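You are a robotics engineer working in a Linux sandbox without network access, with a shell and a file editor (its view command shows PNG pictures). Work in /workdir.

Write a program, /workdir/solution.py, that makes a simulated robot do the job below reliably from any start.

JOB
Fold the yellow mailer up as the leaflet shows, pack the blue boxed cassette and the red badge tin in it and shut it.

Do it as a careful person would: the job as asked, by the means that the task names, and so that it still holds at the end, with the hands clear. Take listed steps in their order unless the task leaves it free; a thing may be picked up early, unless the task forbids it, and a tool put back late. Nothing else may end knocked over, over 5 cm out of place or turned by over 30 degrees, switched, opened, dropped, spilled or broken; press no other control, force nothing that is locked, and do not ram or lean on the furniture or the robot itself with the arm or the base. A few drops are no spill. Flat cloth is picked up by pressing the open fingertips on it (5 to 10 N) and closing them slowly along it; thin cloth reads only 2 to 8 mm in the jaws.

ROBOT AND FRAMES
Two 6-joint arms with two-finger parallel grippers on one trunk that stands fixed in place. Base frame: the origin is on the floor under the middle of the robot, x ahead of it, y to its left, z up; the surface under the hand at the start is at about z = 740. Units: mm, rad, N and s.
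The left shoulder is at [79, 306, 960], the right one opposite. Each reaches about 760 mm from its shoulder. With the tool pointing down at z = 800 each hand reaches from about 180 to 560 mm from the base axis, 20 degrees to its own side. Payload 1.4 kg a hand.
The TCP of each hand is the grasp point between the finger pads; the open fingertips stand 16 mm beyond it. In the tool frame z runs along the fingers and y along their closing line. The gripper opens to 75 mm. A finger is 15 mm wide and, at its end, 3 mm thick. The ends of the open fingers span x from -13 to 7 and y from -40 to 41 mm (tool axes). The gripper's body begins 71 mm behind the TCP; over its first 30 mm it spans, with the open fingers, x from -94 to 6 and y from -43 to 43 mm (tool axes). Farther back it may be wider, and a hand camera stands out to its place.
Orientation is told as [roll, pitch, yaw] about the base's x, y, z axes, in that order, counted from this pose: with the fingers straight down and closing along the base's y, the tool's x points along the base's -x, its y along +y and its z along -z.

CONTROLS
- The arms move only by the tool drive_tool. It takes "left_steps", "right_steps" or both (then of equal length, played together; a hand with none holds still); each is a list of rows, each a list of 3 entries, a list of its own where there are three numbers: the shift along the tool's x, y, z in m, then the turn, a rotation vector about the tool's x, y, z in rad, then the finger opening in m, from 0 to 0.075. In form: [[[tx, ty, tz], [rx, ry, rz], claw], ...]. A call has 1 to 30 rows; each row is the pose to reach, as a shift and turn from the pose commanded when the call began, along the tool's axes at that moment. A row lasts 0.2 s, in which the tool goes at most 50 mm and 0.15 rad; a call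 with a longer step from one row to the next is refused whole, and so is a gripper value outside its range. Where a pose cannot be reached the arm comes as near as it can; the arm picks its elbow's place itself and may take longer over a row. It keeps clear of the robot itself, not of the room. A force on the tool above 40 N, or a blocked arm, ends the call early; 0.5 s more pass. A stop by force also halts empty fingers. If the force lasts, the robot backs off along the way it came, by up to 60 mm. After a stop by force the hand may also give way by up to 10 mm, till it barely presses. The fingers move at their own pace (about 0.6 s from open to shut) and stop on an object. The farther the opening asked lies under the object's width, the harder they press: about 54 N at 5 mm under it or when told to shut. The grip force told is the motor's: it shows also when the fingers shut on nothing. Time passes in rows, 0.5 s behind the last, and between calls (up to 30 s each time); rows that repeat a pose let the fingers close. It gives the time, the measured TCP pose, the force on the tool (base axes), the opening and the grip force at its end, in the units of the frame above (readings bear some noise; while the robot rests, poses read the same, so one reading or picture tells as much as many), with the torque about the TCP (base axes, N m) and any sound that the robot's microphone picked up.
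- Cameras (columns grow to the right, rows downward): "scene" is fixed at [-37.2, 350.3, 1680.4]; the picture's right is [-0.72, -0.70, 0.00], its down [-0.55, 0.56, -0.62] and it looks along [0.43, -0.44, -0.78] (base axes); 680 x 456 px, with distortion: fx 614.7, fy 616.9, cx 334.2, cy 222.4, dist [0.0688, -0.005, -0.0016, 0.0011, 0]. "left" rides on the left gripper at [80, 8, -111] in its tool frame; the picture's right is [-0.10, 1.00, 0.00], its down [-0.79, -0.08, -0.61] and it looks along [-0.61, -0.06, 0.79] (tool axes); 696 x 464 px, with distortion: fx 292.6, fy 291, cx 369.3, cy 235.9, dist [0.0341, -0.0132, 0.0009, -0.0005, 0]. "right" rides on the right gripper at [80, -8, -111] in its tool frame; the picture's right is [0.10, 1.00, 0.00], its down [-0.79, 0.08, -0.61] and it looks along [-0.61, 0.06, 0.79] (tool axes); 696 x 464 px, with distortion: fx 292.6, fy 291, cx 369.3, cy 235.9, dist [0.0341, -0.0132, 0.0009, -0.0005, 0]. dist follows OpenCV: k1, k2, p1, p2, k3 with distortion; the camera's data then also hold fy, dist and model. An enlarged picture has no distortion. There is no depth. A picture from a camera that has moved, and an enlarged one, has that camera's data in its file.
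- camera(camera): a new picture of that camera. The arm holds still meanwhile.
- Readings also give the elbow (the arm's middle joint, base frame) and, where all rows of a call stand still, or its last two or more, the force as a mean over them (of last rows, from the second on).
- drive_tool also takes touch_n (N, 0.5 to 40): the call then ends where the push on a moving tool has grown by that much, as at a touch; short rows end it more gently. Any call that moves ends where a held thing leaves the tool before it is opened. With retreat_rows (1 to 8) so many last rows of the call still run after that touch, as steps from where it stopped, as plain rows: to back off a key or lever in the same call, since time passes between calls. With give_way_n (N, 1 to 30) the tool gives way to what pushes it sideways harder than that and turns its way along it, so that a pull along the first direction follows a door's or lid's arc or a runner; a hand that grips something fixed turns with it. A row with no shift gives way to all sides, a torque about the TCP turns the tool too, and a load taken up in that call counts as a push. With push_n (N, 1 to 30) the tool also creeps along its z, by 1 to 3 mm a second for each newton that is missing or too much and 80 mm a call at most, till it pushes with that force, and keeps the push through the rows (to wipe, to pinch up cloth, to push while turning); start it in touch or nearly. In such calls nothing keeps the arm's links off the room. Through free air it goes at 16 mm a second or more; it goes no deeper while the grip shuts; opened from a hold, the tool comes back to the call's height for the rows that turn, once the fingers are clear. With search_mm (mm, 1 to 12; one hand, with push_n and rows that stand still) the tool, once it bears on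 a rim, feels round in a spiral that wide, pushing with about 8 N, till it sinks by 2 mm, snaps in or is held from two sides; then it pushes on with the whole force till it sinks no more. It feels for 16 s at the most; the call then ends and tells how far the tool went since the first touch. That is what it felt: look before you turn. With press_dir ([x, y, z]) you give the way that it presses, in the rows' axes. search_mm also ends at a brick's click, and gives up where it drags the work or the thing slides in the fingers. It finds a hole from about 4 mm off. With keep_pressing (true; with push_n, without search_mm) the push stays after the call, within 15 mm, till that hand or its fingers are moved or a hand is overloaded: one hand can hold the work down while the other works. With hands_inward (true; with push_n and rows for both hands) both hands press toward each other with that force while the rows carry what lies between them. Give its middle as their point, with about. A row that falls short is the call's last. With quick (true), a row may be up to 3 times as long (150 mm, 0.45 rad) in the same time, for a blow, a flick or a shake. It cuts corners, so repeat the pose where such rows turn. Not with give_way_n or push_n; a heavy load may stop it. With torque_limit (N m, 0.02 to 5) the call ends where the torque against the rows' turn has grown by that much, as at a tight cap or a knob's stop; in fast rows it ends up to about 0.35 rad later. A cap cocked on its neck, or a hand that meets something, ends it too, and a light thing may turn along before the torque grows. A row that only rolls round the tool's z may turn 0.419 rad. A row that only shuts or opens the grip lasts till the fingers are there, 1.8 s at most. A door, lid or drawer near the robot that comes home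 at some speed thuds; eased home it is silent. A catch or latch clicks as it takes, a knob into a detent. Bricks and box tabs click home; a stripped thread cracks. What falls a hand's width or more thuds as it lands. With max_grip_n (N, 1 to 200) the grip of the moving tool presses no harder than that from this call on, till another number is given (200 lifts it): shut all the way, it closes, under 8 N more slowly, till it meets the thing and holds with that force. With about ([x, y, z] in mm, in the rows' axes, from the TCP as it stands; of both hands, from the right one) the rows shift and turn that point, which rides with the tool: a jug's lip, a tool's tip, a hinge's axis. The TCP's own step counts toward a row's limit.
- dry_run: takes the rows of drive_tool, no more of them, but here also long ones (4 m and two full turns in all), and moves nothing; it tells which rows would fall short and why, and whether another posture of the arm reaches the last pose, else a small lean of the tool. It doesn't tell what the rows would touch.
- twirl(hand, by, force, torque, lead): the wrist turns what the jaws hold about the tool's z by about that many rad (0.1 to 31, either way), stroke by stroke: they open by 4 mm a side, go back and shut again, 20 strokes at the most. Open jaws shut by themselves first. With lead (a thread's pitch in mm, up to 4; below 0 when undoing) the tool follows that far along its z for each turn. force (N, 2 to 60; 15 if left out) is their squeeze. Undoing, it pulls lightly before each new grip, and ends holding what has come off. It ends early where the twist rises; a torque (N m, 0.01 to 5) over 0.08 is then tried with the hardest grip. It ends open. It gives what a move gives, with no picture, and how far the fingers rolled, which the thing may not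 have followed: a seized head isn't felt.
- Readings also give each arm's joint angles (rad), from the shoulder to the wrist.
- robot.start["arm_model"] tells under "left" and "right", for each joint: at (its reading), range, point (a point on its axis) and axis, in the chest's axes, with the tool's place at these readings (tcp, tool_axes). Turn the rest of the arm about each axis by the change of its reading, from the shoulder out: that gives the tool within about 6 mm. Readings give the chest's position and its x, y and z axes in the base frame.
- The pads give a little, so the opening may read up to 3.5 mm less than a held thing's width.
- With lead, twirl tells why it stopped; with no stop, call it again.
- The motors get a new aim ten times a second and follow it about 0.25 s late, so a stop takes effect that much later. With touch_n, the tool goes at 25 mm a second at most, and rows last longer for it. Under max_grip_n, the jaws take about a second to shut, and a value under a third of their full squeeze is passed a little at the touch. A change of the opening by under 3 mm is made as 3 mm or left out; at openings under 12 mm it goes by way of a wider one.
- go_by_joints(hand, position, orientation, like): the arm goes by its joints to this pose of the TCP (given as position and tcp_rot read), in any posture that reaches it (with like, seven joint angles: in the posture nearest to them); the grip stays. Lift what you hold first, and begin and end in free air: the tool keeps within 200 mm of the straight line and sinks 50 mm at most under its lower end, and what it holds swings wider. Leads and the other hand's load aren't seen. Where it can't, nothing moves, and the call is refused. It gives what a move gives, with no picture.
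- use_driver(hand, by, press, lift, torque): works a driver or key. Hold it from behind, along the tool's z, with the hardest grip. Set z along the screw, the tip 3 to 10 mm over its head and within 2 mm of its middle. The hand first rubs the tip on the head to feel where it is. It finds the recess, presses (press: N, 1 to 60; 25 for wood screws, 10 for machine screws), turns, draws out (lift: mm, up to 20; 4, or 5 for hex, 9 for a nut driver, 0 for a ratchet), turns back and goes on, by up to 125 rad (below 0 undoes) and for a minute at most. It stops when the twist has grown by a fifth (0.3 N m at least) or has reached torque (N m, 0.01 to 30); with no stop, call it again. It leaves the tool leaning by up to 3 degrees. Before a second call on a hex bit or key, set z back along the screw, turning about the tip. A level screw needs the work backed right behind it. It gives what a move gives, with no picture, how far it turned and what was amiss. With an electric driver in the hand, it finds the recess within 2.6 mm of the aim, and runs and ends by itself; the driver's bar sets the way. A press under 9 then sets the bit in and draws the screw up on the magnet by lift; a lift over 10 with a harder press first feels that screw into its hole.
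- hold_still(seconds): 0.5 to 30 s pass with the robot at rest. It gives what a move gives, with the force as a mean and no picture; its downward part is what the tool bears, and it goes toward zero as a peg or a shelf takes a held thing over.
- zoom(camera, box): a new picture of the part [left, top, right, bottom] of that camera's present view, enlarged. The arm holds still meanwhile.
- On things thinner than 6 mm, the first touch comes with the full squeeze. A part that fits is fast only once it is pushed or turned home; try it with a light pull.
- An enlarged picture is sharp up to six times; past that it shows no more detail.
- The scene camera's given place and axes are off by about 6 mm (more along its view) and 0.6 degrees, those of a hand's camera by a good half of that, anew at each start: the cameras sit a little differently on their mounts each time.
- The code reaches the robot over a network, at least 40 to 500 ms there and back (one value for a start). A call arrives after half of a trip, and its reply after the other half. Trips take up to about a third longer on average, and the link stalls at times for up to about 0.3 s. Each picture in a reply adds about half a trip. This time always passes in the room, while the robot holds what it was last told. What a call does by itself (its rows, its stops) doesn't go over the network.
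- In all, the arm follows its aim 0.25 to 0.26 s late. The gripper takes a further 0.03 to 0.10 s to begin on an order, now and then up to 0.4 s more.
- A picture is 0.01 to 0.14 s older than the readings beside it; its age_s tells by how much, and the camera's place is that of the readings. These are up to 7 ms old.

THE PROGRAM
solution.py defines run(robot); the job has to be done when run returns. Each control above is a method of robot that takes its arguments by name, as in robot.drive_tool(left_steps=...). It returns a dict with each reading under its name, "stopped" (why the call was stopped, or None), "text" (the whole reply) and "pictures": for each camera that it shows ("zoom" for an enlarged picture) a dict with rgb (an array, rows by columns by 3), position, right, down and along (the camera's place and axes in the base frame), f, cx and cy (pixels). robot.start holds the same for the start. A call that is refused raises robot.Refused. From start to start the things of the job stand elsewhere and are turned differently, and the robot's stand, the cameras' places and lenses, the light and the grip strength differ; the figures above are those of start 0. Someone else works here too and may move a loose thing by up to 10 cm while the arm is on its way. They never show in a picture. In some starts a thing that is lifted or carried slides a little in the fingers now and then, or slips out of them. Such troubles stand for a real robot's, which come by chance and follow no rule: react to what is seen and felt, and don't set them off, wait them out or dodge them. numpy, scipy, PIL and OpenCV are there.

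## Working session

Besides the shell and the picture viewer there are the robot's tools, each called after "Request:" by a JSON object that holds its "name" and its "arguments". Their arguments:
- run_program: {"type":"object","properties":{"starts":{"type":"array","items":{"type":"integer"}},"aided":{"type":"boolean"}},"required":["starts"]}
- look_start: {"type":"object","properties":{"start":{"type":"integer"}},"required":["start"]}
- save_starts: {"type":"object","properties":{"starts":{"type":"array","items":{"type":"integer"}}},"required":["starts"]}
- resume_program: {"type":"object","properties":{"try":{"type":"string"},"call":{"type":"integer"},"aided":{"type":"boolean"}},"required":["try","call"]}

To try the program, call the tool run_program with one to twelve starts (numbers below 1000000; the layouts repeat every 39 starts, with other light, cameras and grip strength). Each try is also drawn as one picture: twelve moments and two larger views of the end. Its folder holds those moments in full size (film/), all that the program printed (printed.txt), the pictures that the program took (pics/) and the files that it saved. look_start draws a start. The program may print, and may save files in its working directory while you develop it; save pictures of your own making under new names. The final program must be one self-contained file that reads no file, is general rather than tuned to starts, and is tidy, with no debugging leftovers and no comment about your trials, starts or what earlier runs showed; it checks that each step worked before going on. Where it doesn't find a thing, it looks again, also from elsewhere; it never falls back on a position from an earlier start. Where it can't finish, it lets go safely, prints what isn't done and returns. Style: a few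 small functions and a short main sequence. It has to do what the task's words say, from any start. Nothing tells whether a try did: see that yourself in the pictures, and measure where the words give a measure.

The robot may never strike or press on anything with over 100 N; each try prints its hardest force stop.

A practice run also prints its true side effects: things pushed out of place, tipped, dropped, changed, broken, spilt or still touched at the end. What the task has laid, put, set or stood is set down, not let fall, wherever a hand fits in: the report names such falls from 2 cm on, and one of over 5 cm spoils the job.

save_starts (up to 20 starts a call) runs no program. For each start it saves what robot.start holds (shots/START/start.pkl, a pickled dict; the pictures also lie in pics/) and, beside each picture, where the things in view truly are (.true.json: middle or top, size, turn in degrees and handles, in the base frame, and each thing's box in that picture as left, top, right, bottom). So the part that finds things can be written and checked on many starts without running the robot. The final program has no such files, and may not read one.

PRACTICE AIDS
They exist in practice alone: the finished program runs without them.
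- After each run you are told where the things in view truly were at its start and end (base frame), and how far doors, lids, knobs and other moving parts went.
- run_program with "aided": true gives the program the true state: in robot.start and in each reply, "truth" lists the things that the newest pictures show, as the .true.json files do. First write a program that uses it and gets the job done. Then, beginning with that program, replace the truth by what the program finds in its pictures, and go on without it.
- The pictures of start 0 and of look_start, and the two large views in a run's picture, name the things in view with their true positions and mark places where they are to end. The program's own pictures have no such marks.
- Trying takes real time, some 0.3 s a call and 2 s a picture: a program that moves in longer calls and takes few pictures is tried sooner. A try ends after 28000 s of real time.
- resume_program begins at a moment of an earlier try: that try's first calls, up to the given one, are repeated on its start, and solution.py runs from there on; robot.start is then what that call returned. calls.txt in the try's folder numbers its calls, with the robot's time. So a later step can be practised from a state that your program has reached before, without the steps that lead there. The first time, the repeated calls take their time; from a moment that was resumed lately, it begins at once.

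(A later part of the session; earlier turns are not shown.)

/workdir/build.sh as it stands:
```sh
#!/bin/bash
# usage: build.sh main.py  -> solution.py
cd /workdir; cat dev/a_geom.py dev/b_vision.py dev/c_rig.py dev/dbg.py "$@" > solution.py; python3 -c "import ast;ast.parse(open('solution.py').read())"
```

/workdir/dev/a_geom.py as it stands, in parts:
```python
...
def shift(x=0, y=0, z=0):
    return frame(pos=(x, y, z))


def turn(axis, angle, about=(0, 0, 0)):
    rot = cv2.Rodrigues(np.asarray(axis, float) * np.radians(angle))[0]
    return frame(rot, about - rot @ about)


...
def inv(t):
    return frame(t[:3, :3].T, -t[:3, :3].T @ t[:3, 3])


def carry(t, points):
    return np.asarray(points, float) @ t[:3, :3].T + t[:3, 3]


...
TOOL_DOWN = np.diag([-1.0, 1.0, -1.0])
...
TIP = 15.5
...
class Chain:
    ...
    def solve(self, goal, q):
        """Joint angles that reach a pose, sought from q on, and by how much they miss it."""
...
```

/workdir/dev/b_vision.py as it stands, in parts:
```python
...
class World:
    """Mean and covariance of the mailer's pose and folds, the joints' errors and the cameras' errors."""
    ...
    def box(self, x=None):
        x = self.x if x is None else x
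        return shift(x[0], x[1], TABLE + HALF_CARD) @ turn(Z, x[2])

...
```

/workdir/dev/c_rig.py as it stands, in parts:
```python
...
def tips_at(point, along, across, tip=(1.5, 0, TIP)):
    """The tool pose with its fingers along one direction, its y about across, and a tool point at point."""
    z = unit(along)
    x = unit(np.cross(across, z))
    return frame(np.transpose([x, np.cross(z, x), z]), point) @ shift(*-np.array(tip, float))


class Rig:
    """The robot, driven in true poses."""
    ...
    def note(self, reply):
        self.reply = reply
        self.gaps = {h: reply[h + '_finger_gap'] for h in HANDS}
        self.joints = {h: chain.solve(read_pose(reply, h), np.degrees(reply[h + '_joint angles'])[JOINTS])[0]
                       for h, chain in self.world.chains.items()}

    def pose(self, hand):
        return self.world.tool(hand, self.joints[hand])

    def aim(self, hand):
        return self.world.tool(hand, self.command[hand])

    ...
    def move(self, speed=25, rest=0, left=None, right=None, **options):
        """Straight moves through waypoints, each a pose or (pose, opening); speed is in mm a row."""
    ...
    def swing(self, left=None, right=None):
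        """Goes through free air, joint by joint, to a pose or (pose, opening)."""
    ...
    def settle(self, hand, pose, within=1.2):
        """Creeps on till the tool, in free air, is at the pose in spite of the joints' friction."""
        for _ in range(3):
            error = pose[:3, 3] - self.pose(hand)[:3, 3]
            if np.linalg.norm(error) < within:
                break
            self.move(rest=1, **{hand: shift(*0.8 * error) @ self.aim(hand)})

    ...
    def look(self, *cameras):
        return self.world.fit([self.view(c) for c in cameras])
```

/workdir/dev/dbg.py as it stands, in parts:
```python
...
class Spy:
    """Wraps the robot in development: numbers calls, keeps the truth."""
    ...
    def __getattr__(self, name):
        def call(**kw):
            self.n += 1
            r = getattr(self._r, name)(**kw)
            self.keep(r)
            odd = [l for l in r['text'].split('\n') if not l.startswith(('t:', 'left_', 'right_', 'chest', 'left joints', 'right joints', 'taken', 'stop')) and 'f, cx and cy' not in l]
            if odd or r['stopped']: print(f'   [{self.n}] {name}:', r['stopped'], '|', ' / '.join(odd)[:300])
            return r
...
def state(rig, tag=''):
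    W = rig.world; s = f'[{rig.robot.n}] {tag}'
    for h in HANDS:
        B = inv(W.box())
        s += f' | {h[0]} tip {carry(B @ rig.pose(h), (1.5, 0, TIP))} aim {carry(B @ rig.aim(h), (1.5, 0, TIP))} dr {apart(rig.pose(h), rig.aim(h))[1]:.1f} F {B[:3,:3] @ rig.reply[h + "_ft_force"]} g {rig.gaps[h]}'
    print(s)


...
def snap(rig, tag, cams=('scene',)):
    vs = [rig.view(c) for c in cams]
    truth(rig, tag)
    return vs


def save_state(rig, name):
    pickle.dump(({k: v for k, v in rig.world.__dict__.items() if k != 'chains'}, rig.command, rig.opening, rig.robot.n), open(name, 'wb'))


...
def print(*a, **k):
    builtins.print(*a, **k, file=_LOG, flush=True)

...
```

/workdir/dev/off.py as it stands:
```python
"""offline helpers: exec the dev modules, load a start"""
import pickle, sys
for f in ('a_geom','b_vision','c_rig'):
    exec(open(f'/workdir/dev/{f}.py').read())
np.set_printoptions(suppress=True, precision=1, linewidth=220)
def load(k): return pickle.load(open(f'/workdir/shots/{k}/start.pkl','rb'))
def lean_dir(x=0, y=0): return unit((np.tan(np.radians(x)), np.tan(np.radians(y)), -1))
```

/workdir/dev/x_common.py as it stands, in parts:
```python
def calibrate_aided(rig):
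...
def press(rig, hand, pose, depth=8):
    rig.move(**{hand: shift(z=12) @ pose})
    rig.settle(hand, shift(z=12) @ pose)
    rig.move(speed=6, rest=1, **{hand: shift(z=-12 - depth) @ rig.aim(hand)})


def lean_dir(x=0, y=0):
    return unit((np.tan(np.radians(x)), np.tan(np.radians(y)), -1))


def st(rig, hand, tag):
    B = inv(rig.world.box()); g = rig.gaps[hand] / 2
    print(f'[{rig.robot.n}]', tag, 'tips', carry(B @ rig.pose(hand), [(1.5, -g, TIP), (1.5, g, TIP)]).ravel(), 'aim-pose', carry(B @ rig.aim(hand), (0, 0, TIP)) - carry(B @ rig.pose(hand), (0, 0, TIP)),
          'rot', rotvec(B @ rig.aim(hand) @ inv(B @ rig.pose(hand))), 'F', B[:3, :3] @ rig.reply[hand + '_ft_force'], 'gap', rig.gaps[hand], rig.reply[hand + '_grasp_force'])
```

Request:
{"name": "run_program", "arguments": {"starts": [3], "aided": true}}

```text
start 3: the program crashed; ended at 27 s after 25 calls; force stops 1, the hardest at 46 N; side effects: tape mailer is still touched; picture: runs/013_start3/film.png
truly, at the start (base frame, mm): yellow mailer middle [367.0, 29.0, 741.0], turned -87.0 degrees; blue boxed cassette middle [410.0, 371.0, 783.0], turned -91.0 degrees; yellow mailer inside top [371.0, 29.0, 743.0], turned -87.0 degrees; red badge tin middle [366.0, -248.0, 749.0], turned -176.0 degrees; yellow mailer right front ear middle [289.0, -79.0, 741.0], turned to -0.0 degrees (shut 90.0, open 0.0); yellow mailer front wall middle [283.0, 25.0, 741.0], turned to 0.0 degrees (shut 90.0, open 0.0); yellow mailer left front ear middle [279.0, 128.0, 741.0], turned to -0.0 degrees (shut 90.0, open 0.0); yellow mailer right outer wall middle [372.0, -85.0, 741.0], turned to -0.0 degrees (shut 90.0, open 0.0); yellow mailer left wall top middle [360.0, 176.0, 741.0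], turned to 0.0 degrees (shut 90.0, open 0.0); yellow mailer right wall top middle [374.0, -119.0, 741.0], turned to 0.0 degrees (shut 90.0, open 0.0); yellow mailer left inner wall middle [358.0, 210.0, 741.0], turned to 0.0 degrees (shut 90.0, open 0.0); yellow mailer left outer wall middle [361.0, 143.0, 741.0], turned to -0.0 degrees (shut 90.0, open 0.0); yellow mailer right inner wall middle [376.0, -152.0, 741.0], turned to 0.0 degrees (shut 90.0, open 0.0); yellow mailer left back ear middle [445.0, 136.0, 741.0], turned to 0.0 degrees (shut 90.0, open 0.0); yellow mailer right back ear middle [455.0, -71.0, 741.0], turned to 0.0 degrees (shut 90.0, open 0.0); yellow mailer back wall middle [451.0, 33.0, 741.0], turned to -0.0 degrees (shut 90.0, open 0.0)
truly, at the end (base frame, mm): yellow mailer middle [375.0, 23.0, 742.0], turned -87.0 degrees; yellow mailer inside top [379.0, 23.0, 743.0], turned -87.0 degrees; red badge tin middle [366.0, -248.0, 749.0], turned -176.0 degrees; yellow mailer front wall middle [291.0, 18.0, 742.0], turned to 0.2 degrees (shut 90.0, open 0.0); yellow mailer left front ear middle [286.0, 122.0, 742.0], turned to 0.1 degrees (shut 90.0, open 0.0); yellow mailer left outer wall middle [368.0, 137.0, 742.0], turned to 0.1 degrees (shut 90.0, open 0.0); yellow mailer left wall top middle [366.0, 171.0, 742.0], turned to -0.0 degrees (shut 90.0, open 0.0); yellow mailer right front ear middle [298.0, -85.0, 742.0], turned to 0.1 degrees (shut 90.0, open 0.0); yellow mailer right inner wall middle [385.0, -158.0, 742.0], turned to 0.0 degrees (shut 90.0, open 0.0); yellow mailer right wall top middle [383.0, -125.0, 742.0], turned to 0.0 degrees (shut 90.0, open 0.0); yellow mailer back wall middle [459.0, 28.0, 741.0], turned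 to -0.0 degrees (shut 90.0, open 0.0); yellow mailer left inner wall middle [364.0, 204.0, 742.0], turned to 0.0 degrees (shut 90.0, open 0.0); yellow mailer right outer wall middle [381.0, -91.0, 742.0], turned to 0.2 degrees (shut 90.0, open 0.0); yellow mailer right back ear middle [464.0, -76.0, 742.0], turned to 0.1 degrees (shut 90.0, open 0.0); yellow mailer lid middle [542.0, 33.0, 741.0], turned to -0.0 degrees (shut 90.0, open 0.0); yellow mailer left lid wing middle [537.0, 127.0, 742.0], turned to 0.0 degrees (shut 90.0, open 0.0)
truly, parts that move: yellow mailer right front ear turns from 90 (shut) to 0 (open) degrees: -0 at the start, -0 to 0.1 on the way, 0.1 at the end; yellow mailer front wall turns from 90 (shut) to 0 (open) degrees: 0 at the start, 0 to 0.2 on the way, 0.2 at the end; yellow mailer left front ear turns from 90 (shut) to 0 (open) degrees: -0 at the start, -0 to 0.1 on the way, 0.1 at the end; yellow mailer right outer wall turns from 90 (shut) to 0 (open) degrees: -0 at the start, -0 to 0.2 on the way, 0.2 at the end; yellow mailer left wall top turns from 90 (shut) to 0 (open) degrees: 0 at the start, 0 to 0 on the way, -0 at the end; yellow mailer right wall top turns from 90 (shut) to 0 (open) degrees: 0 at the start, 0 to 0 on the way, 0 at the end; yellow mailer left inner wall turns from 90 (shut) to 0 (open) degrees: 0 at the start, 0 to 0 on the way, 0 at the end; yellow mailer left outer wall turns from 90 (shut) to 0 (open) degrees: -0 at the start, -0 to 0.1 on the way, 0.1 at the end
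Traceback (most recent call last):
  File "solution.py", line 725, in run
    pinch_lift(rig, 'left', (-35, -54, 0), -Y, 61.5, lean_dir(0), 14)
    ~~~~~~~~~~^^^^^^^^^^^^^^^^^^^^^^^^^^^^^^^^^^^^^^^^^^^^^^^^^^^^^^^
  File "solution.py", line 717, in pinch_lift
    rig.move(**{h: shift(z=70) @ rig.aim(h)})
    ~~~~~~~~^^^^^^^^^^^^^^^^^^^^^^^^^^^^^^^^^
  File "solution.py", line 527, in move
    q = self.readings_for(h, between(a, b, part), track[-1][0] if track else self.command[h])
  File "solution.py", line 494, in readings_for
    raise Failed(f'the {hand} hand cannot reach {np.round(pose[:3, 3])}')
<run_path>.Failed: the left hand cannot reach [296.  53. 807.]
```

```bash
cd /workdir; cat runs/013_start3/log.txt
```

```text
[True, False] [568 677] [360.9  26.9 -85.8]
[False, True] [586 684] [358.1  29.1 -86.6]
[True, True] [232 417] [358.9  29.3 -86.7]
[-0.5  0.   0.1  2.  -0.3  0.7 -0.6 -1.3  1.5 -0.  -0.5 -0.3] [ 1.  -0.4  0.4  0.6  2.4  1.   2.  -2.1 -2.2 -0.2  0.4 -0.1]
flip 1 33.35797332134864
[358.6  30.2 -86.7]
[16] down tips [ -36.8 -121.5    0.8  -37.   -46.6    3.8] aim-pose [ 4.8 -1.5 -5.6] rot [-0.8 -1.3 -0.2] F [ 1.6 -1.4 15.2] gap 74.9 0.0
[17] closed tips [ -37.2 -115.3    1.2  -37.5  -47.5    3.8] aim-pose [ 2.4 -0.3 -5. ] rot [-0.7 -1.  -0.3] F [ 5.1 -3.4 15.4] gap 67.8 8.2
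[18] 15 tips [ -37.6 -105.7   17.6  -38.8  -54.3    4.2] aim-pose [ 3.2 -0.2 -3.9] rot [-0.5 -1.  -1.1] F [-3.3 -3.4  8. ] gap 53.1 0.0
[19]  TRUTH {} [([367.0, 29.0, 742.0], -87.0, 0)]
[20] 30 tips [ -38.2 -100.7   31.4  -39.4  -54.6    5.1] aim-pose [ 3.8  0.8 -3.2] rot [-0.3 -1.4 -0.7] F [-4.4 -5.8  3.7] gap 53.1 0.0
[21]  TRUTH {} [([367.0, 29.0, 742.0], -87.0, 0)]
[22] 45 tips [-33.3 -87.2  40.4 -35.  -49.2   4.6] aim-pose [ 0.9 -1.4 -2.8] rot [-1.1 -1.7 -1.4] F [-10.7 -15.2   9.4] gap 52.2 0.1
[23]  TRUTH {} [([371.0, 25.0, 742.0], -87.0, 0)]
   [24] drive_tool: stopped in row 2 (left hand): the force on the tool passed its limit at 46 N (the readings are from after the stop); the commanded pose is now the measured one | 
[24] opened tips [-23.8 -98.5  56.5 -31.4 -45.3   5.3] aim-pose [0. 0. 0.] rot [0. 0. 0.] F [-6.6 -9.3  5.2] gap 74.2 0.1
[25] released TRUTH {} [([375.0, 23.0, 742.0], -87.0, 0)]
```

```bash
cd /workdir && cat > dev/x2.py <<'E'


def run(robot):
    rig = Rig(Spy(robot)); W = rig.world
    calibrate_aided(rig)
    B = W.box()
    tip = (1.5, -37.5, TIP)
    def at(y, z, lean=5): return W.box() @ tips_at((-45, y, z), lean_dir(10, lean), Y, tip)
    def arc(a, r, lean=5): return at(-54 - r * np.cos(np.radians(a)), r * np.sin(np.radians(a)), lean)
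    hold = lambda z: W.box() @ tips_at((45, 0, z), lean_dir(-35), Y * -1)
    rig.swing(right=(hold(50), 0), left=at(-119, 50))
    rig.look('left', 'right'); print(W.x[:3])
    rig.move(right=hold(12))
    rig.move(right=hold(-10), touch_n=3); st(rig, 'right', 'touch')
    rig.move(right=shift(z=20) @ rig.aim('right'), rest=2); st(rig, 'right', 'up')
    rig.move(right=hold(8))
    rig.move(right=rig.aim('right'), rest=10, push_n=8, press_dir=(-rig.aim('right')[2, :3]).tolist()); st(rig, 'right', 'push'); print(rig.reply['text'])
    rig.move(right=rig.aim('right'), rest=3); st(rig, 'right', 'stay')
    rig.move(right=shift(z=30) @ rig.aim('right'), rest=2); st(rig, 'right', 'up')
    print(rig.robot.dry_run(right_steps=[[[0, 0, 0.0], [0, 0, 0], 0]])['text'])
    print(rig.robot.dry_run(right_steps=[[[0, 0, -2.0], [0, 0, 0], 0]])['text'])
    rig.move(right=shift(z=-60) @ rig.aim('right'), touch_n=3); st(rig, 'right', 'touch')
    rig.move(speed=6, rest=1, right=shift(z=-7) @ rig.aim('right')); st(rig, 'right', 'hold')
    rig.move(left=at(-119, 10)); rig.settle('left', at(-119, 10))
    rig.move(left=shift(z=-25) @ rig.aim('left'), touch_n=3); st(rig, 'left', 'touch'); snap(rig, '', ('left',))
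    z = carry(inv(W.box()) @ rig.pose('left'), tip)[2]
    rig.move(speed=5, rest=1, left=at(-100, z)); st(rig, 'left', 'in'); snap(rig, '', ('left',))
    for a in (10, 20, 30, 45):
        rig.move(speed=4, left=shift(z=z) @ arc(a, 46)); st(rig, 'left', a); snap(rig, '', ('left',))
    st(rig, 'right', 'hold')
    save_state(rig, 'state.pkl')
E
./build.sh dev/x_common.py dev/x2.py
```

```text
(no output)
```

Request:
{"name": "run_program", "arguments": {"starts": [3], "aided": true}}

```text
start 3: the program crashed; ended at 24 s after 21 calls; force stops 0; side effects: none; picture: runs/014_start3/film.png
truly, at the start (base frame, mm): yellow mailer middle [367.0, 29.0, 741.0], turned -87.0 degrees; blue boxed cassette middle [410.0, 371.0, 783.0], turned -91.0 degrees; yellow mailer inside top [371.0, 29.0, 743.0], turned -87.0 degrees; red badge tin middle [366.0, -248.0, 749.0], turned -176.0 degrees; yellow mailer right front ear middle [289.0, -79.0, 741.0], turned to -0.0 degrees (shut 90.0, open 0.0); yellow mailer front wall middle [283.0, 25.0, 741.0], turned to 0.0 degrees (shut 90.0, open 0.0); yellow mailer left front ear middle [279.0, 128.0, 741.0], turned to -0.0 degrees (shut 90.0, open 0.0); yellow mailer right outer wall middle [372.0, -85.0, 741.0], turned to -0.0 degrees (shut 90.0, open 0.0); yellow mailer left wall top middle [360.0, 176.0, 741.0], turned to 0.0 degrees (shut 90.0, open 0.0); yellow mailer right wall top middle [374.0, -119.0, 741.0], turned to 0.0 degrees (shut 90.0, open 0.0); yellow mailer left inner wall middle [358.0, 210.0, 741.0], turned to 0.0 degrees (shut 90.0, open 0.0); yellow mailer left outer wall middle [361.0, 143.0, 741.0], turned to -0.0 degrees (shut 90.0, open 0.0); yellow mailer right inner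 wall middle [376.0, -152.0, 741.0], turned to 0.0 degrees (shut 90.0, open 0.0); yellow mailer left back ear middle [445.0, 136.0, 741.0], turned to 0.0 degrees (shut 90.0, open 0.0); yellow mailer right back ear middle [455.0, -71.0, 741.0], turned to 0.0 degrees (shut 90.0, open 0.0); yellow mailer back wall middle [451.0, 33.0, 741.0], turned to -0.0 degrees (shut 90.0, open 0.0)
truly, at the end (base frame, mm): yellow mailer middle [367.0, 29.0, 741.0], turned -87.0 degrees; blue boxed cassette middle [410.0, 371.0, 783.0], turned -91.0 degrees; yellow mailer inside top [371.0, 29.0, 743.0], turned -87.0 degrees; red badge tin middle [366.0, -248.0, 749.0], turned -176.0 degrees; yellow mailer right outer wall middle [372.0, -85.0, 742.0], turned to 0.0 degrees (shut 90.0, open 0.0); yellow mailer left front ear middle [279.0, 128.0, 742.0], turned to 0.0 degrees (shut 90.0, open 0.0); yellow mailer front wall middle [283.0, 25.0, 742.0], turned to 0.0 degrees (shut 90.0, open 0.0); yellow mailer right wall top middle [374.0, -119.0, 742.0], turned to -0.0 degrees (shut 90.0, open 0.0); yellow mailer right front ear middle [289.0, -79.0, 742.0], turned to 0.0 degrees (shut 90.0, open 0.0); yellow mailer right back ear middle [455.0, -71.0, 742.0], turned to 0.0 degrees (shut 90.0, open 0.0); yellow mailer back wall middle [452.0, 33.0, 741.0], turned to -0.0 degrees (shut 90.0, open 0.0); yellow mailer left outer wall middle [361.0, 143.0, 742.0], turned to 0.0 degrees (shut 90.0, open 0.0); yellow mailer right inner wall middle [376.0, -152.0, 742.0], turned to -0.0 degrees (shut 90.0, open 0.0); yellow mailer left wall top middle [360.0, 176.0, 742.0], turned to -0.0 degrees (shut 90.0, open 0.0); yellow mailer left inner wall middle [358.0, 210.0, 742.0], turned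 to -0.0 degrees (shut 90.0, open 0.0); yellow mailer right lid wing middle [539.0, -57.0, 742.0], turned to 0.0 degrees (shut 90.0, open 0.0)
truly, parts that move: yellow mailer right front ear turns from 90 (shut) to 0 (open) degrees: -0 at the start, -0 to -0 on the way, 0 at the end; yellow mailer front wall turns from 90 (shut) to 0 (open) degrees: 0 at the start, 0 to 0 on the way, 0 at the end; yellow mailer left front ear turns from 90 (shut) to 0 (open) degrees: -0 at the start, -0 to -0 on the way, 0 at the end; yellow mailer right outer wall turns from 90 (shut) to 0 (open) degrees: -0 at the start, -0 to -0 on the way, 0 at the end; yellow mailer left wall top turns from 90 (shut) to 0 (open) degrees: 0 at the start, 0 to 0 on the way, -0 at the end; yellow mailer right wall top turns from 90 (shut) to 0 (open) degrees: 0 at the start, 0 to 0 on the way, -0 at the end; yellow mailer left inner wall turns from 90 (shut) to 0 (open) degrees: 0 at the start, 0 to 0 on the way, -0 at the end; yellow mailer left outer wall turns from 90 (shut) to 0 (open) degrees: -0 at the start, -0 to -0 on the way, 0 at the end
Traceback (most recent call last):
  File "solution.py", line 717, in run
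    print(rig.robot.dry_run(right_steps=[[[0, 0, -2.0], [0, 0, 0], 0]])['text'])
          ~~~~~~~~~~~~~~~~~^^^^^^^^^^^^^^^^^^^^^^^^^^^^^^^^^^^^^^^^^^^^
  File "solution.py", line 607, in call
    r = getattr(self._r, name)(**kw)
Refused: -2.0 is not a number from -1.5 to 1.5
```

```bash
cd /workdir; cat runs/014_start3/log.txt
```

```text
[True, False] [566 676] [361.   26.8 -85.9]
[False, True] [586 686] [358.3  29.1 -86.7]
[True, True] [205 417] [358.9  29.5 -86.8]
[-0.5  0.1  0.1  2.1 -0.3  0.5 -0.8 -1.4  1.7 -0.1 -0.4 -0.3] [ 1.  -0.4  0.5  0.5  2.3  1.   2.2 -2.2 -2.2 -0.2  0.3 -0.1]
[358.2  29.6 -86.8]
   [14] drive_tool: stopped in row 1 (right hand): the force on the tool changed by as much as was asked (hand on the other arm); the commanded pose now lies on the row's line, as far along as the tool got | 
[14] touch tips [44.8 -2.7  6.5 44.8 -2.7  6.5] aim-pose [0. 0. 0.] rot [0. 0. 0.] F [ 3.4 -0.7  1.8] gap 0.0 42.0
[15] up tips [42.8 -1.2 23.9 42.8 -1.2 23.9] aim-pose [ 2.  -1.6  2.6] rot [-0.8 -0.2 -0.2] F [ 0.8  0.5 -4. ] gap 0.0 42.5
[17] push tips [44.2  0.   4.9 44.2  0.   4.9] aim-pose [ 0.8 -0.   3.1] rot [ 0.   0.1 -0.1] F [ 7.3 -5.1 14.9] gap 0.0 42.5
t: 20.6
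left_position: [272.9, 72.4, 808.1]
left_tcp_rot: [0.094, -0.166, -1.512]
left_ft_force: [0.8, 1.0, -0.6]
left_mean force: [0.33, 0.26, -0.59]
left_ft_torque: [-0.03, 0.06, 0.07]
left_finger_gap: 74.9
left_grasp_force: 0.0
left_joint angles: [0.89, 0.326, 0.0, 2.164, 0.461, 1.552, -0.613]
left_elbow: [126.2, 219.2, 1210.0]
right_position: [366.8, -19.8, 762.4]
right_tcp_rot: [-0.004, -0.649, 1.644]
right_ft_force: [-4.7, -7.6, 14.9]
right_mean force: [-1.57, -4.49, 11.48]
right_ft_torque: [-0.05, 0.02, 0.04]
right_finger_gap: 0.0
right_grasp_force: 42.5
right_joint angles: [0.606, 0.635, 0.0, 1.983, 0.152, 1.025, -0.932]
right_elbow: [205.1, -198.9, 1173.2]
right joints allow a turn about the tool's z of: [3.142, -1.047]
chest position: [-0.2, -0.1, 959.8]
chest axes: [[1.0, 0.0, 0.0002], [0.0, 1.0, 0.0001], [-0.0002, -0.0001, 1.0]]
[18] stay tips [44.1  0.   4.9 44.1  0.   4.9] aim-pose [ 0.9 -0.   3.1] rot [ 0.   0.1 -0.1] F [ 6.7 -4.7 15.1] gap 0.0 41.9
[19] up tips [42.9  0.5 28.6 42.9  0.5 28.6] aim-pose [ 2.1 -0.5  9.4] rot [-0.8 -0.  -0.1] F [-0.3  0.9 -5.1] gap 0.0 42.1
   [20] dry_run: None | every row is in reach
every row is in reach
```

```bash
cd /workdir && cat > dev/x2.py <<'E'


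def resync(rig, h):
    p = rig.world.chains[h].pose(rig.joints[h])
    rig.note(rig.robot.go_by_joints(hand=h, position=p[:3, 3].tolist(), orientation=Rotation.from_matrix(p[:3, :3] @ TOOL_DOWN).as_euler('xyz').tolist()))
    rig.command[h] = rig.world.chains[h].solve(p, rig.joints[h])[0]


def pinch_lift(rig, h, crease, out, width, lean, grip, push, bias=0, top=32, inset=8):
    W = rig.world
    out = np.array(out, float); axis = np.cross(out, Z)
    pivot = np.array(crease) - inset * out + 1.4 * Z
    def pinch(roll, gap, flip, z=0):
        return shift(z=z) @ W.box() @ turn(axis, roll, pivot) @ tips_at(pivot, lean, -flip * out, (1.5, flip * gap / 2, TIP))
    ch = W.chains[h]
    def margin(f):
        q, m = ch.solve(pinch(20, 66, f), ch.zero)
        return min((q - ch.limits[0]).min(), (ch.limits[1] - q).min()) - m
    f = max((1, -1), key=margin); print('---- flip', f, margin(f), grip, push, bias)
    rig.swing(**{h: (pinch(-2.4 + bias, 75, f, 50), 75)})
    rig.look(h); print(W.x[:3])
    rig.move(**{h: pinch(-2.4 + bias, 75, f, 8)})
    rig.settle(h, pinch(-2.4 + bias, 75, f, 8)); st(rig, h, 'above')
    base = rig.aim(h) @ inv(pinch(-2.4 + bias, 75, f))
    o = dict(push_n=push, press_dir=(-rig.aim(h)[2, :3]).tolist())
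    rig.move(rest=8, **{h: rig.aim(h)}, **o); st(rig, h, 'down'); print(rig.reply[h + '_ft_torque'])
    g = width + inset
    rig.move(rest=8, max_grip_n=grip, **{h: (base @ pinch(-2.4 + bias, g, f), width - 5)}); st(rig, h, 'closed'); print(rig.reply[h + '_ft_torque'])
    rig.move(speed=5, **{h: [base @ pinch(r + bias, g, f) for r in (-1.8, -1.2, -0.6, 0, 0.5, 1, 2, 3, 5)]}, **o); st(rig, h, 'begun'); snap(rig, '', (h,))
    o = dict(push_n=push, press_dir=(-rig.aim(h)[2, :3]).tolist())
    rig.move(speed=5, **{h: [base @ pinch(r, g - 1, f) for r in np.arange(8, top + 1, 4)]}, **o); st(rig, h, top); snap(rig, '', (h,))
    rig.move(rest=3, **{h: (base @ pinch(top, 75, f, 10), 75)}); st(rig, h, 'opened')
    rig.move(**{h: [base @ pinch(top / 2, 75, f, 40), base @ pinch(0, 75, f, 80)]}); st(rig, h, 'up')
    resync(rig, h); st(rig, h, 'synced'); snap(rig, 'released', (h,))
    return max(t.get('now', 0) for t in rig.robot.fresh.values())


def run(robot):
    rig = Rig(Spy(robot)); W = rig.world
    calibrate_aided(rig)
    B = W.box()
    rig.swing(right=B @ tips_at((220, -20, 130), -Z, -X))
    for grip, push, bias, lean in ((12, 18, 0, 0), (16, 22, 0, 10), (9, 14, -1, 0)):
        if pinch_lift(rig, 'left', (-35, -54, 0), -Y, 61.5, lean_dir(lean), grip, push, bias) > 8: break
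    pinch_lift(rig, 'left', (-151, 0, 0), -X, 59.5, lean_dir(0), 12, 18)
    rig.swing(left=B @ tips_at((-220, -20, 200), -Z, -X))
    pinch_lift(rig, 'right', (151, 0, 0), X, 59.5, lean_dir(0), 9, 14)
    save_state(rig, 'state.pkl')
E
./build.sh dev/x_common.py dev/x2.py
```

```text
(no output)
```

Request:
{"name": "run_program", "arguments": {"starts": [3], "aided": true}}

```text
start 3: the program ran to its end; ended at 96 s after 73 calls; force stops 0; side effects: none; picture: runs/015_start3/film.png
truly, at the start (base frame, mm): yellow mailer middle [367.0, 29.0, 741.0], turned -87.0 degrees; blue boxed cassette middle [410.0, 371.0, 783.0], turned -91.0 degrees; yellow mailer inside top [371.0, 29.0, 743.0], turned -87.0 degrees; red badge tin middle [366.0, -248.0, 749.0], turned -176.0 degrees; yellow mailer right front ear middle [289.0, -79.0, 741.0], turned to -0.0 degrees (shut 90.0, open 0.0); yellow mailer front wall middle [283.0, 25.0, 741.0], turned to 0.0 degrees (shut 90.0, open 0.0); yellow mailer left front ear middle [279.0, 128.0, 741.0], turned to -0.0 degrees (shut 90.0, open 0.0); yellow mailer right outer wall middle [372.0, -85.0, 741.0], turned to -0.0 degrees (shut 90.0, open 0.0); yellow mailer left wall top middle [360.0, 176.0, 741.0], turned to 0.0 degrees (shut 90.0, open 0.0); yellow mailer right wall top middle [374.0, -119.0, 741.0], turned to 0.0 degrees (shut 90.0, open 0.0); yellow mailer left inner wall middle [358.0, 210.0, 741.0], turned to 0.0 degrees (shut 90.0, open 0.0); yellow mailer left outer wall middle [361.0, 143.0, 741.0], turned to -0.0 degrees (shut 90.0, open 0.0); yellow mailer right inner wall middle [376.0, -152.0, 741.0], turned to 0.0 degrees (shut 90.0, open 0.0); yellow mailer left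 back ear middle [445.0, 136.0, 741.0], turned to 0.0 degrees (shut 90.0, open 0.0); yellow mailer right back ear middle [455.0, -71.0, 741.0], turned to 0.0 degrees (shut 90.0, open 0.0); yellow mailer back wall middle [451.0, 33.0, 741.0], turned to -0.0 degrees (shut 90.0, open 0.0)
truly, at the end (base frame, mm): yellow mailer middle [362.0, 30.0, 742.0], turned -88.0 degrees; blue boxed cassette middle [410.0, 371.0, 783.0], turned -91.0 degrees; yellow mailer inside top [366.0, 30.0, 743.0], turned -88.0 degrees; red badge tin middle [366.0, -248.0, 749.0], turned -176.0 degrees; yellow mailer right inner wall middle [369.0, -151.0, 747.0], turned to 10.5 degrees (shut 90.0, open 0.0); yellow mailer right wall top middle [368.0, -118.0, 742.0], turned to -0.6 degrees (shut 90.0, open 0.0); yellow mailer right outer wall middle [366.0, -84.0, 742.0], turned to 0.1 degrees (shut 90.0, open 0.0); yellow mailer right back ear middle [449.0, -70.0, 742.0], turned to 0.0 degrees (shut 90.0, open 0.0); yellow mailer right front ear middle [283.0, -77.0, 748.0], turned to 0.0 degrees (shut 90.0, open 0.0); yellow mailer right lid wing middle [533.0, -58.0, 742.0], turned to 0.0 degrees (shut 90.0, open 0.0); yellow mailer left inner wall middle [354.0, 210.0, 747.0], turned to 10.1 degrees (shut 90.0, open 0.0); yellow mailer back wall middle [446.0, 33.0, 742.0], turned to -0.0 degrees (shut 90.0, open 0.0); yellow mailer front wall middle [278.0, 26.0, 748.0], turned to 12.9 degrees (shut 90.0, open 0.0); yellow mailer left wall top middle [355.0, 177.0, 742.0], turned to 0.2 degrees (shut 90.0, open 0.0); yellow mailer left outer wall middle [357.0, 144.0, 742.0], turned to 0.0 degrees (shut 90.0, open 0.0); yellow mailer left front ear middle [275.0, 130.0, 748.0],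 turned to 0.0 degrees (shut 90.0, open 0.0)
truly, parts that move: yellow mailer right front ear turns from 90 (shut) to 0 (open) degrees: -0 at the start, -0 to -0 on the way, 0 at the end; yellow mailer front wall turns from 90 (shut) to 0 (open) degrees: 0 at the start, 0 to 43.3 on the way, 12.9 at the end; yellow mailer left front ear turns from 90 (shut) to 0 (open) degrees: -0 at the start, -0 to -0 on the way, 0 at the end; yellow mailer right outer wall turns from 90 (shut) to 0 (open) degrees: -0 at the start, -0.1 to 0.1 on the way, 0.1 at the end; yellow mailer left wall top turns from 90 (shut) to 0 (open) degrees: 0 at the start, 0 to 5 on the way, 0.2 at the end; yellow mailer right wall top turns from 90 (shut) to 0 (open) degrees: 0 at the start, -0.6 to 2.5 on the way, -0.6 at the end; yellow mailer left inner wall turns from 90 (shut) to 0 (open) degrees: 0 at the start, 0 to 32.3 on the way, 10.1 at the end; yellow mailer left outer wall turns from 90 (shut) to 0 (open) degrees: -0 at the start, -0.1 to 0.1 on the way, 0 at the end
```

```bash
cd /workdir; cat runs/015_start3/log.txt
```

```text
[True, False] [568 677] [360.9  26.9 -85.8]
[False, True] [586 684] [358.1  29.1 -86.6]
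[True, True] [222 415] [358.7  29.3 -86.7]
[-0.5  0.   0.1  2.  -0.3  0.7 -0.6 -1.4  1.5 -0.  -0.5 -0.3] [ 1.  -0.4  0.5  0.6  2.4  1.   2.  -2.1 -2.2 -0.2  0.4 -0.1]
---- flip 1 33.0840493778512 12 18 0
[358.6  29.9 -86.7]
[16] above tips [ -34.2 -120.4    5.2  -34.5  -45.6    8.5] aim-pose [ 1.5 -0.3  1.7] rot [-0.1 -0.3 -0.2] F [ 3.2  2.3 -1.8] gap 74.9 0.1
[17] down tips [ -35.9 -120.5    0.5  -36.5  -45.6    3.7] aim-pose [ 3.3 -0.3  6.4] rot [-0.  -1.  -0.4] F [ 2.6  0.9 18.8] gap 74.9 0.0
[0.0, 0.65, 0.17]
[18] closed tips [ -36.5 -116.9    0.7  -37.   -47.5    3.8] aim-pose [3.9 1.6 6.5] rot [-0.2 -1.  -0.4] F [-1.6 -3.4 19.1] gap 69.4 8.1
[-0.01, -0.05, 0.07]
[19] begun tips [ -37.1 -115.8    8.5  -37.7  -48.5    3. ] aim-pose [4.5 1.7 7.4] rot [-0.4 -1.6 -0.4] F [-0.5 -6.  19.4] gap 67.5 12.8
[20]  TRUTH {'front wall': 8.2} [([365.0, 29.0, 741.0], -87.0, 0)]
[21] 32 tips [ -36.3 -104.    33.2  -38.3  -55.5    2.7] aim-pose [ 4.5  4.8 10.4] rot [ 0.2 -1.9 -1.1] F [ 0.6  1.3 18.4] gap 57.3 0.1
[22]  TRUTH {'front wall': 7.0} [([366.0, 29.0, 742.0], -87.0, 0)]
[23] opened tips [ -35.8 -117.5   45.4  -38.3  -55.2    4.5] aim-pose [ 4.2  8.6 15. ] rot [ 1.3 -1.5 -1.4] F [5.3 6.1 7. ] gap 74.6 0.0
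[24] up tips [ -34.1 -126.8   67.   -33.4  -51.9   65. ] aim-pose [ 0.9  6.  24.1] rot [ 1.6 -0.1  0.6] F [ 4.6  3.4 -1.1] gap 74.9 0.0
[25] synced tips [ -34.1 -124.8   66.   -33.7  -49.9   64.8] aim-pose [ 0.1 -2.   0.6] rot [-0.6 -0.1 -0.2] F [ 1.2  1.4 -0.5] gap 74.9 0.1
[26] released TRUTH {'front wall': 7.0} [([365.0, 29.0, 742.0], -87.0, 0)]
---- flip 1 43.218980576228944 16 22 0
[357.5  31.2 -86.7]
[32] above tips [ -34.8 -120.9    5.4  -35.1  -46.1    8.6] aim-pose [ 0.5 -0.8  1.6] rot [-0.1 -0.4 -0.3] F [ 3.2  3.2 -3.4] gap 74.9 0.1
[33] down tips [ -35.8 -121.4    1.2  -36.1  -46.6    4.1] aim-pose [ 1.5 -0.3  5.9] rot [ 0.1 -0.7 -0.3] F [-0.2  0.5 22.2] gap 74.9 0.0
[0.25, 0.71, 0.04]
[34] closed tips [ -36.7 -116.6    1.1  -37.1  -47.9    3.9] aim-pose [2.4 0.7 6.2] rot [ 0.1 -1.2 -0.4] F [-3.8 -5.3 22.8] gap 68.8 14.2
[0.14, -0.28, 0.05]
[35] begun tips [ -37.3 -115.5    8.6  -37.8  -47.3    3. ] aim-pose [ 3.  -0.   7.4] rot [-0.3 -1.4 -0.3] F [ 1.  -6.1 24. ] gap 68.5 12.5
[36]  TRUTH {'front wall': 15.4} [([364.0, 29.0, 741.0], -87.0, 0)]
[37] 32 tips [ -37.1 -107.5   34.3  -38.9  -59.9    2.9] aim-pose [3.5 7.8 9.7] rot [ 1.4 -1.8 -0.9] F [ 0.9  1.9 21. ] gap 57.0 12.0
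[38]  TRUTH {'front wall': 43.3} [([364.0, 29.0, 741.0], -87.0, 0)]
[39] opened tips [ -36.2 -120.9   46.7  -39.   -60.1    4.3] aim-pose [ 3.1 11.9 14.6] rot [ 3.  -1.7 -1.5] F [3.2 5.5 7.1] gap 74.2 0.0
[40] up tips [ -34.4 -128.1   65.   -33.4  -53.2   62.8] aim-pose [-0.6  6.4 26.3] rot [ 1.6 -0.1  0.8] F [ 3.8  4.2 -1.1] gap 74.9 0.0
[41] synced tips [ -34.7 -126.4   64.3  -34.   -51.5   62.8] aim-pose [ 0.5 -1.7  0.4] rot [-0.5  0.  -0.2] F [-2.   0.3 -0.9] gap 74.9 0.1
[42] released TRUTH {'front wall': 12.9} [([364.0, 29.0, 742.0], -87.0, 0)]
---- flip -1 42.44483798797459 12 18 0
[357.3  30.3 -86.6]
[48] above tips [-142.9   -0.2    8.5 -217.7    0.     4.9] aim-pose [-0.9  0.7  0.9] rot [0.1 0.3 0.2] F [ 2.4  4.5 -1.3] gap 74.9 0.1
[49] down tips [-143.9   -0.9    1.3 -218.4   -0.9   -1.8] aim-pose [-0.1  1.6  7.9] rot [ 0.7  0.  -0. ] F [ 1.   2.  20.1] gap 74.6 0.0
[0.76, 0.13, -0.09]
[50] closed tips [-149.3   -1.6    0.5 -211.1   -1.2   -1.5] aim-pose [2.7 2.1 8.3] rot [ 0.9 -0.5  0.3] F [-2.1 -2.2 18.2] gap 61.8 9.8
[-0.09, -0.02, 0.04]
[51] begun tips [-148.9   -1.8    0.5 -210.5   -1.5    5.6] aim-pose [2.3 2.3 9.2] rot [0.9 0.3 0.2] F [-4.8 -0.2 21.3] gap 61.8 8.0
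[52]  TRUTH {'left inner wall': 6.1, 'left wall top': 0.9} [([363.0, 31.0, 742.0], -87.0, 0)]
[53] 32 tips [-150.7   -1.2    1.7 -201.2   -0.2   34.5] aim-pose [3.9 1.3 8.7] rot [ 0.8 -1.   0.7] F [ 2.4  0.3 20.4] gap 60.2 8.7
[54]  TRUTH {'left inner wall': 32.3, 'left wall top': 5.0, 'front wall': 12.9} [([362.0, 32.0, 742.0], -88.0, 0)]
[55] opened tips [-151.    -1.1    4.2 -213.1    0.3   45.5] aim-pose [ 6.5  1.1 14.3] rot [ 0.8 -1.6  0.7] F [4.6 3.8 3.9] gap 74.6 0.0
[56] up tips [-146.4    1.3   66.4 -221.3    0.7   67.7] aim-pose [ 2.6 -0.3 22.1] rot [-0.  -1.  -0.4] F [ 1.3  4.5 -0.6] gap 74.9 0.0
[57] synced tips [-145.1    0.3   66.7 -220.     0.1   67.5] aim-pose [-1.3  0.8 -0. ] rot [0.1 0.4 0.3] F [ 0.7  4.3 -0.5] gap 74.9 0.1
[58] released TRUTH {'left inner wall': 10.1} [([362.0, 32.0, 742.0], -88.0, 0)]
---- flip 1 35.20921609675913 9 14 0
[357.4  30.4 -86.5]
[63] above tips [218.5   1.1   6.  143.7   0.6   8.4] aim-pose [-2.2  1.1 -1.1] rot [-0.   0.5 -0.4] F [ 3.6 -5.3  2.1] gap 74.9 0.1
[64] down tips [218.2  -0.1  -0.8 143.3  -0.5   1.6] aim-pose [-1.8  2.3  5.7] rot [ 0.7  0.6 -0.4] F [ 2.3  2.9 16.1] gap 74.9 0.1
[0.04, -0.06, 0.04]
[65] closed tips [207.   -0.5  -1.1 146.2  -0.8   1.2] aim-pose [-1.4  2.6  6.2] rot [ 0.9  0.3 -0.4] F [ 2.9  3.9 16.4] gap 60.8 13.7
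[0.37, -0.02, 0.01]
[66] begun tips [206.5  -0.4   6.2 146.2  -0.8   1.1] aim-pose [-1.3  2.6  6.9] rot [ 0.7 -0.2 -0.4] F [ 5.1 -1.9 17.4] gap 60.5 11.7
[67]  TRUTH {'right inner wall': 7.2, 'front wall': 12.9, 'left inner wall': 10.1} [([362.0, 30.0, 742.0], -88.0, 0)]
[68] 32 tips [197.6   0.4  34.  150.6  -1.1   3.5] aim-pose [-4.5  2.3  6.6] rot [ 1.4  1.  -0.9] F [-0.7 -0.9 14.6] gap 56.0 3.5
[69]  TRUTH {'right inner wall': 32.9, 'right wall top': 2.5, 'front wall': 12.9, 'left inner wall': 10.1} [([362.0, 30.0, 742.0], -88.0, 0)]
[70] opened tips [212.3   0.9  47.4 150.9  -1.3   5.1] aim-pose [-8.3  2.1 11.3] rot [ 1.1  2.6 -1.3] F [-4.4  6.2  4.3] gap 74.6 0.1
[71] up tips [220.7   1.7  68.1 145.8   2.8  66. ] aim-pose [-4.4 -0.3 20.6] rot [0.1 1.6 0.8] F [-2.3  5.6 -1.6] gap 74.9 0.1
[72] synced tips [219.    2.1  67.8 144.1   2.8  66.7] aim-pose [ 1.7 -0.2 -0.2] rot [ 0.  -0.8 -0.3] F [ 0.3 -1.3 -0.5] gap 74.9 0.0
[73] released TRUTH {'right inner wall': 10.5, 'right wall top': -0.6, 'left inner wall': 10.1, 'front wall': 12.9} [([362.0, 30.0, 742.0], -88.0, 0)]
```

```bash
cd /workdir
python3 - <<'E'
s=open('dev/dbg.py').read()
s=s.replace("""            self.n += 1
""","""            if RIG: record(RIG[0], self.n)
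            self.n += 1
""")
s+='''

RIG = []
def record(rig, n):
    with open('states.pkl', 'ab') as f:
        pickle.dump((n, {k: v for k, v in rig.world.__dict__.items() if k != 'chains'}, {k: v for k, v in rig.__dict__.items() if k not in ('robot', 'world', 'reply')}), f)


def begin(robot):
    spy = Spy(robot)
    pickle.dump(robot.start, open('start.pkl', 'wb'))
    rig = Rig(spy); RIG.append(rig)
    return rig


def restore(robot, run, call):
    import shutil
    start = pickle.load(open(f'/workdir/runs/{run}/start.pkl', 'rb'))
    pickle.dump(start, open('start.pkl', 'wb'))
    spy = Spy(robot); now = spy.start; spy.start = start; spy.n = call
    rig = Rig(spy)
    with open(f'/workdir/runs/{run}/states.pkl', 'rb') as f:
        while True:
            n, w, r = pickle.load(f)
            if n == call: break
    rig.world.__dict__.update(w); rig.__dict__.update(r); rig.reply = now
    RIG.append(rig)
    return rig
'''
open('dev/dbg.py','w').write(s)
import pickle
w,c,o,n=pickle.load(open('runs/015_start3/state.pkl','rb'))
exec(open('dev/off.py').read())
m=moves('015_start3')[-1]
pickle.dump((n,w,dict(command=c,opening=o,joints=m['joints'])),open('runs/015_start3/states.pkl','wb'))
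import shutil; shutil.copy('shots/3/start.pkl','runs/015_start3/start.pkl'); print(n)
E
tail -3 runs/015_start3/calls.txt | cut -c1-200
cat > dev/x3.py <<'E'


def run(robot):
    rig = restore(robot, '015_start3', 73); W = rig.world
    B = W.box()
    # the left hand holds the base, the right hand folds the right inner wall
    rig.move(right=(shift(z=40) @ rig.aim('right'), 75))
    hold = B @ tips_at((-20, 0, 1.4), lean_dir(50), -X)
    rig.swing(left=(shift(z=50) @ hold, 0))
    press(rig, 'left', hold, 6); st(rig, 'left', 'hold')
    tip = (1.5, 37.5, TIP)
    def arc(a, r, lean): return B @ tips_at((83 + r * np.cos(np.radians(a)), 0, r * np.sin(np.radians(a))), (-np.sin(np.radians(lean)), 0, -np.cos(np.radians(lean))), X, tip)
    rig.move(right=[arc(20, 160, 40), arc(1.5, 140, 50)]); st(rig, 'right', 'down')
    rig.move(speed=5, right=[arc(2, 125, 50), arc(8, 110, 50), arc(20, 90, 50)]); st(rig, 'right', 'in'); snap(rig, '', ('right',))
    rig.move(speed=8, right=[arc(35, 60, 50), arc(50, 50, 45), arc(70, 50, 35)]); st(rig, 'right', 'in'); snap(rig, '', ('right', 'scene'))
E
./build.sh dev/x_common.py dev/x3.py
cat > /tmp/r1.py <<'E'
exec(open('/workdir/dev/off.py').read())
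W=World(load(3)); W.x[:3]=358,30,-87
B=W.box()
ch=W.chains['right']
for f in (1,-1):
  tip = (1.5, f*37.5, TIP)
  def arc(a, r, lean): return B @ tips_at((83 + r * np.cos(np.radians(a)), 0, r * np.sin(np.radians(a))), (-np.sin(np.radians(lean)), 0, -np.cos(np.radians(lean))), f*X, tip)
  for a in ((20,160,40),(1.5,140,50),(20,90,50),(70,50,35)):
    print(f,a,*ch.solve(arc(*a),ch.zero))
E
python3 /tmp/r1.py
```

```text
73
71 95.1 s drive_tool
72 95.9 s go_by_joints
73 96.0 s camera
1 (20, 160, 40) [ -1.   15.6 136.7  31.1  50.1 118. ] 43.47187439130545
1 (1.5, 140, 50) [ -3.9  31.9 136.5  19.9  40.4 118. ] 39.262551039066466
1 (20, 90, 50) [  6.9  24.5 142.4   8.5  40.1 118. ] 52.04081183062674
1 (70, 50, 35) [ 26.1  17.8 140.7   6.1  58.1 118. ] 73.3197680646609
-1 (20, 160, 40) [  1.8  31.9 108.6  40.6  50.   -1.6] 0.000488431500173192
-1 (1.5, 140, 50) [ -0.8  42.9 109.3  32.3  40.2  -5.9] 4.3204964316565295e-05
-1 (20, 90, 50) [  8.   36.7 112.7  24.7  40.3   7.7] 0.0017486646500370895
-1 (70, 50, 35) [ 24.3  33.4 106.7  25.6  57.7  25.4] 5.77982472215706e-05
```

```bash
cd /workdir && cat > dev/x3.py <<'E'


def run(robot):
    rig = restore(robot, '015_start3', 73); W = rig.world
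    B = W.box()
    rig.move(right=(shift(z=40) @ rig.aim('right'), 75))
    hold = B @ tips_at((-70, 0, 1.4), lean_dir(55), -X)
    rig.swing(left=(shift(z=50) @ hold, 0))
    press(rig, 'left', hold, 6); st(rig, 'left', 'hold')
    def arc(a, r, lean, g=75): return B @ tips_at((83 + r * np.cos(np.radians(a)), 0, r * np.sin(np.radians(a))), (-np.sin(np.radians(lean)), 0, -np.cos(np.radians(lean))), -X, (1.5, -g / 2, TIP))
    rig.move(right=[arc(20, 160, 40), arc(1.5, 140, 50)]); st(rig, 'right', 'down')
    rig.move(speed=5, right=[arc(1.5, 122, 50), arc(8, 112, 50), arc(20, 108, 50)]); st(rig, 'right', 'in'); snap(rig, '', ('right',))
    rig.move(speed=8, right=[arc(35, 105, 50), arc(45, 95, 50), arc(55, 52, 42)]); st(rig, 'right', 'in'); snap(rig, '', ('right',))
    def at(a, g=75): return arc(a, 52, 97 - a, g)
    def sweep(a, b): rig.move(speed=12, right=[at(t) for t in np.linspace(a, b, 6)[1:]])
    now = 55
    for top, wait, back in ((90, 0, 40), (90, 20, 40), (120, 0, 40), (120, 20, 40), (145, 0, 45)):
        sweep(now, top); st(rig, 'right', top); snap(rig, 'held', ('right',))
        if wait: rig.robot.hold_still(seconds=wait)
        for a in np.linspace(top, back, 4)[1:]:
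            sweep(top if a == np.linspace(top, back, 4)[1] else prev, a); prev = a; snap(rig, f'back to {a:.0f}', ('right',))
        now = back
    rig.move(right=arc(40, 150, 50)); snap(rig, 'free', ('right', 'scene'))
    rig.robot.hold_still(seconds=30); snap(rig, 'later', ('right',))
E
./build.sh dev/x_common.py dev/x3.py
```

```text
(no output)
```

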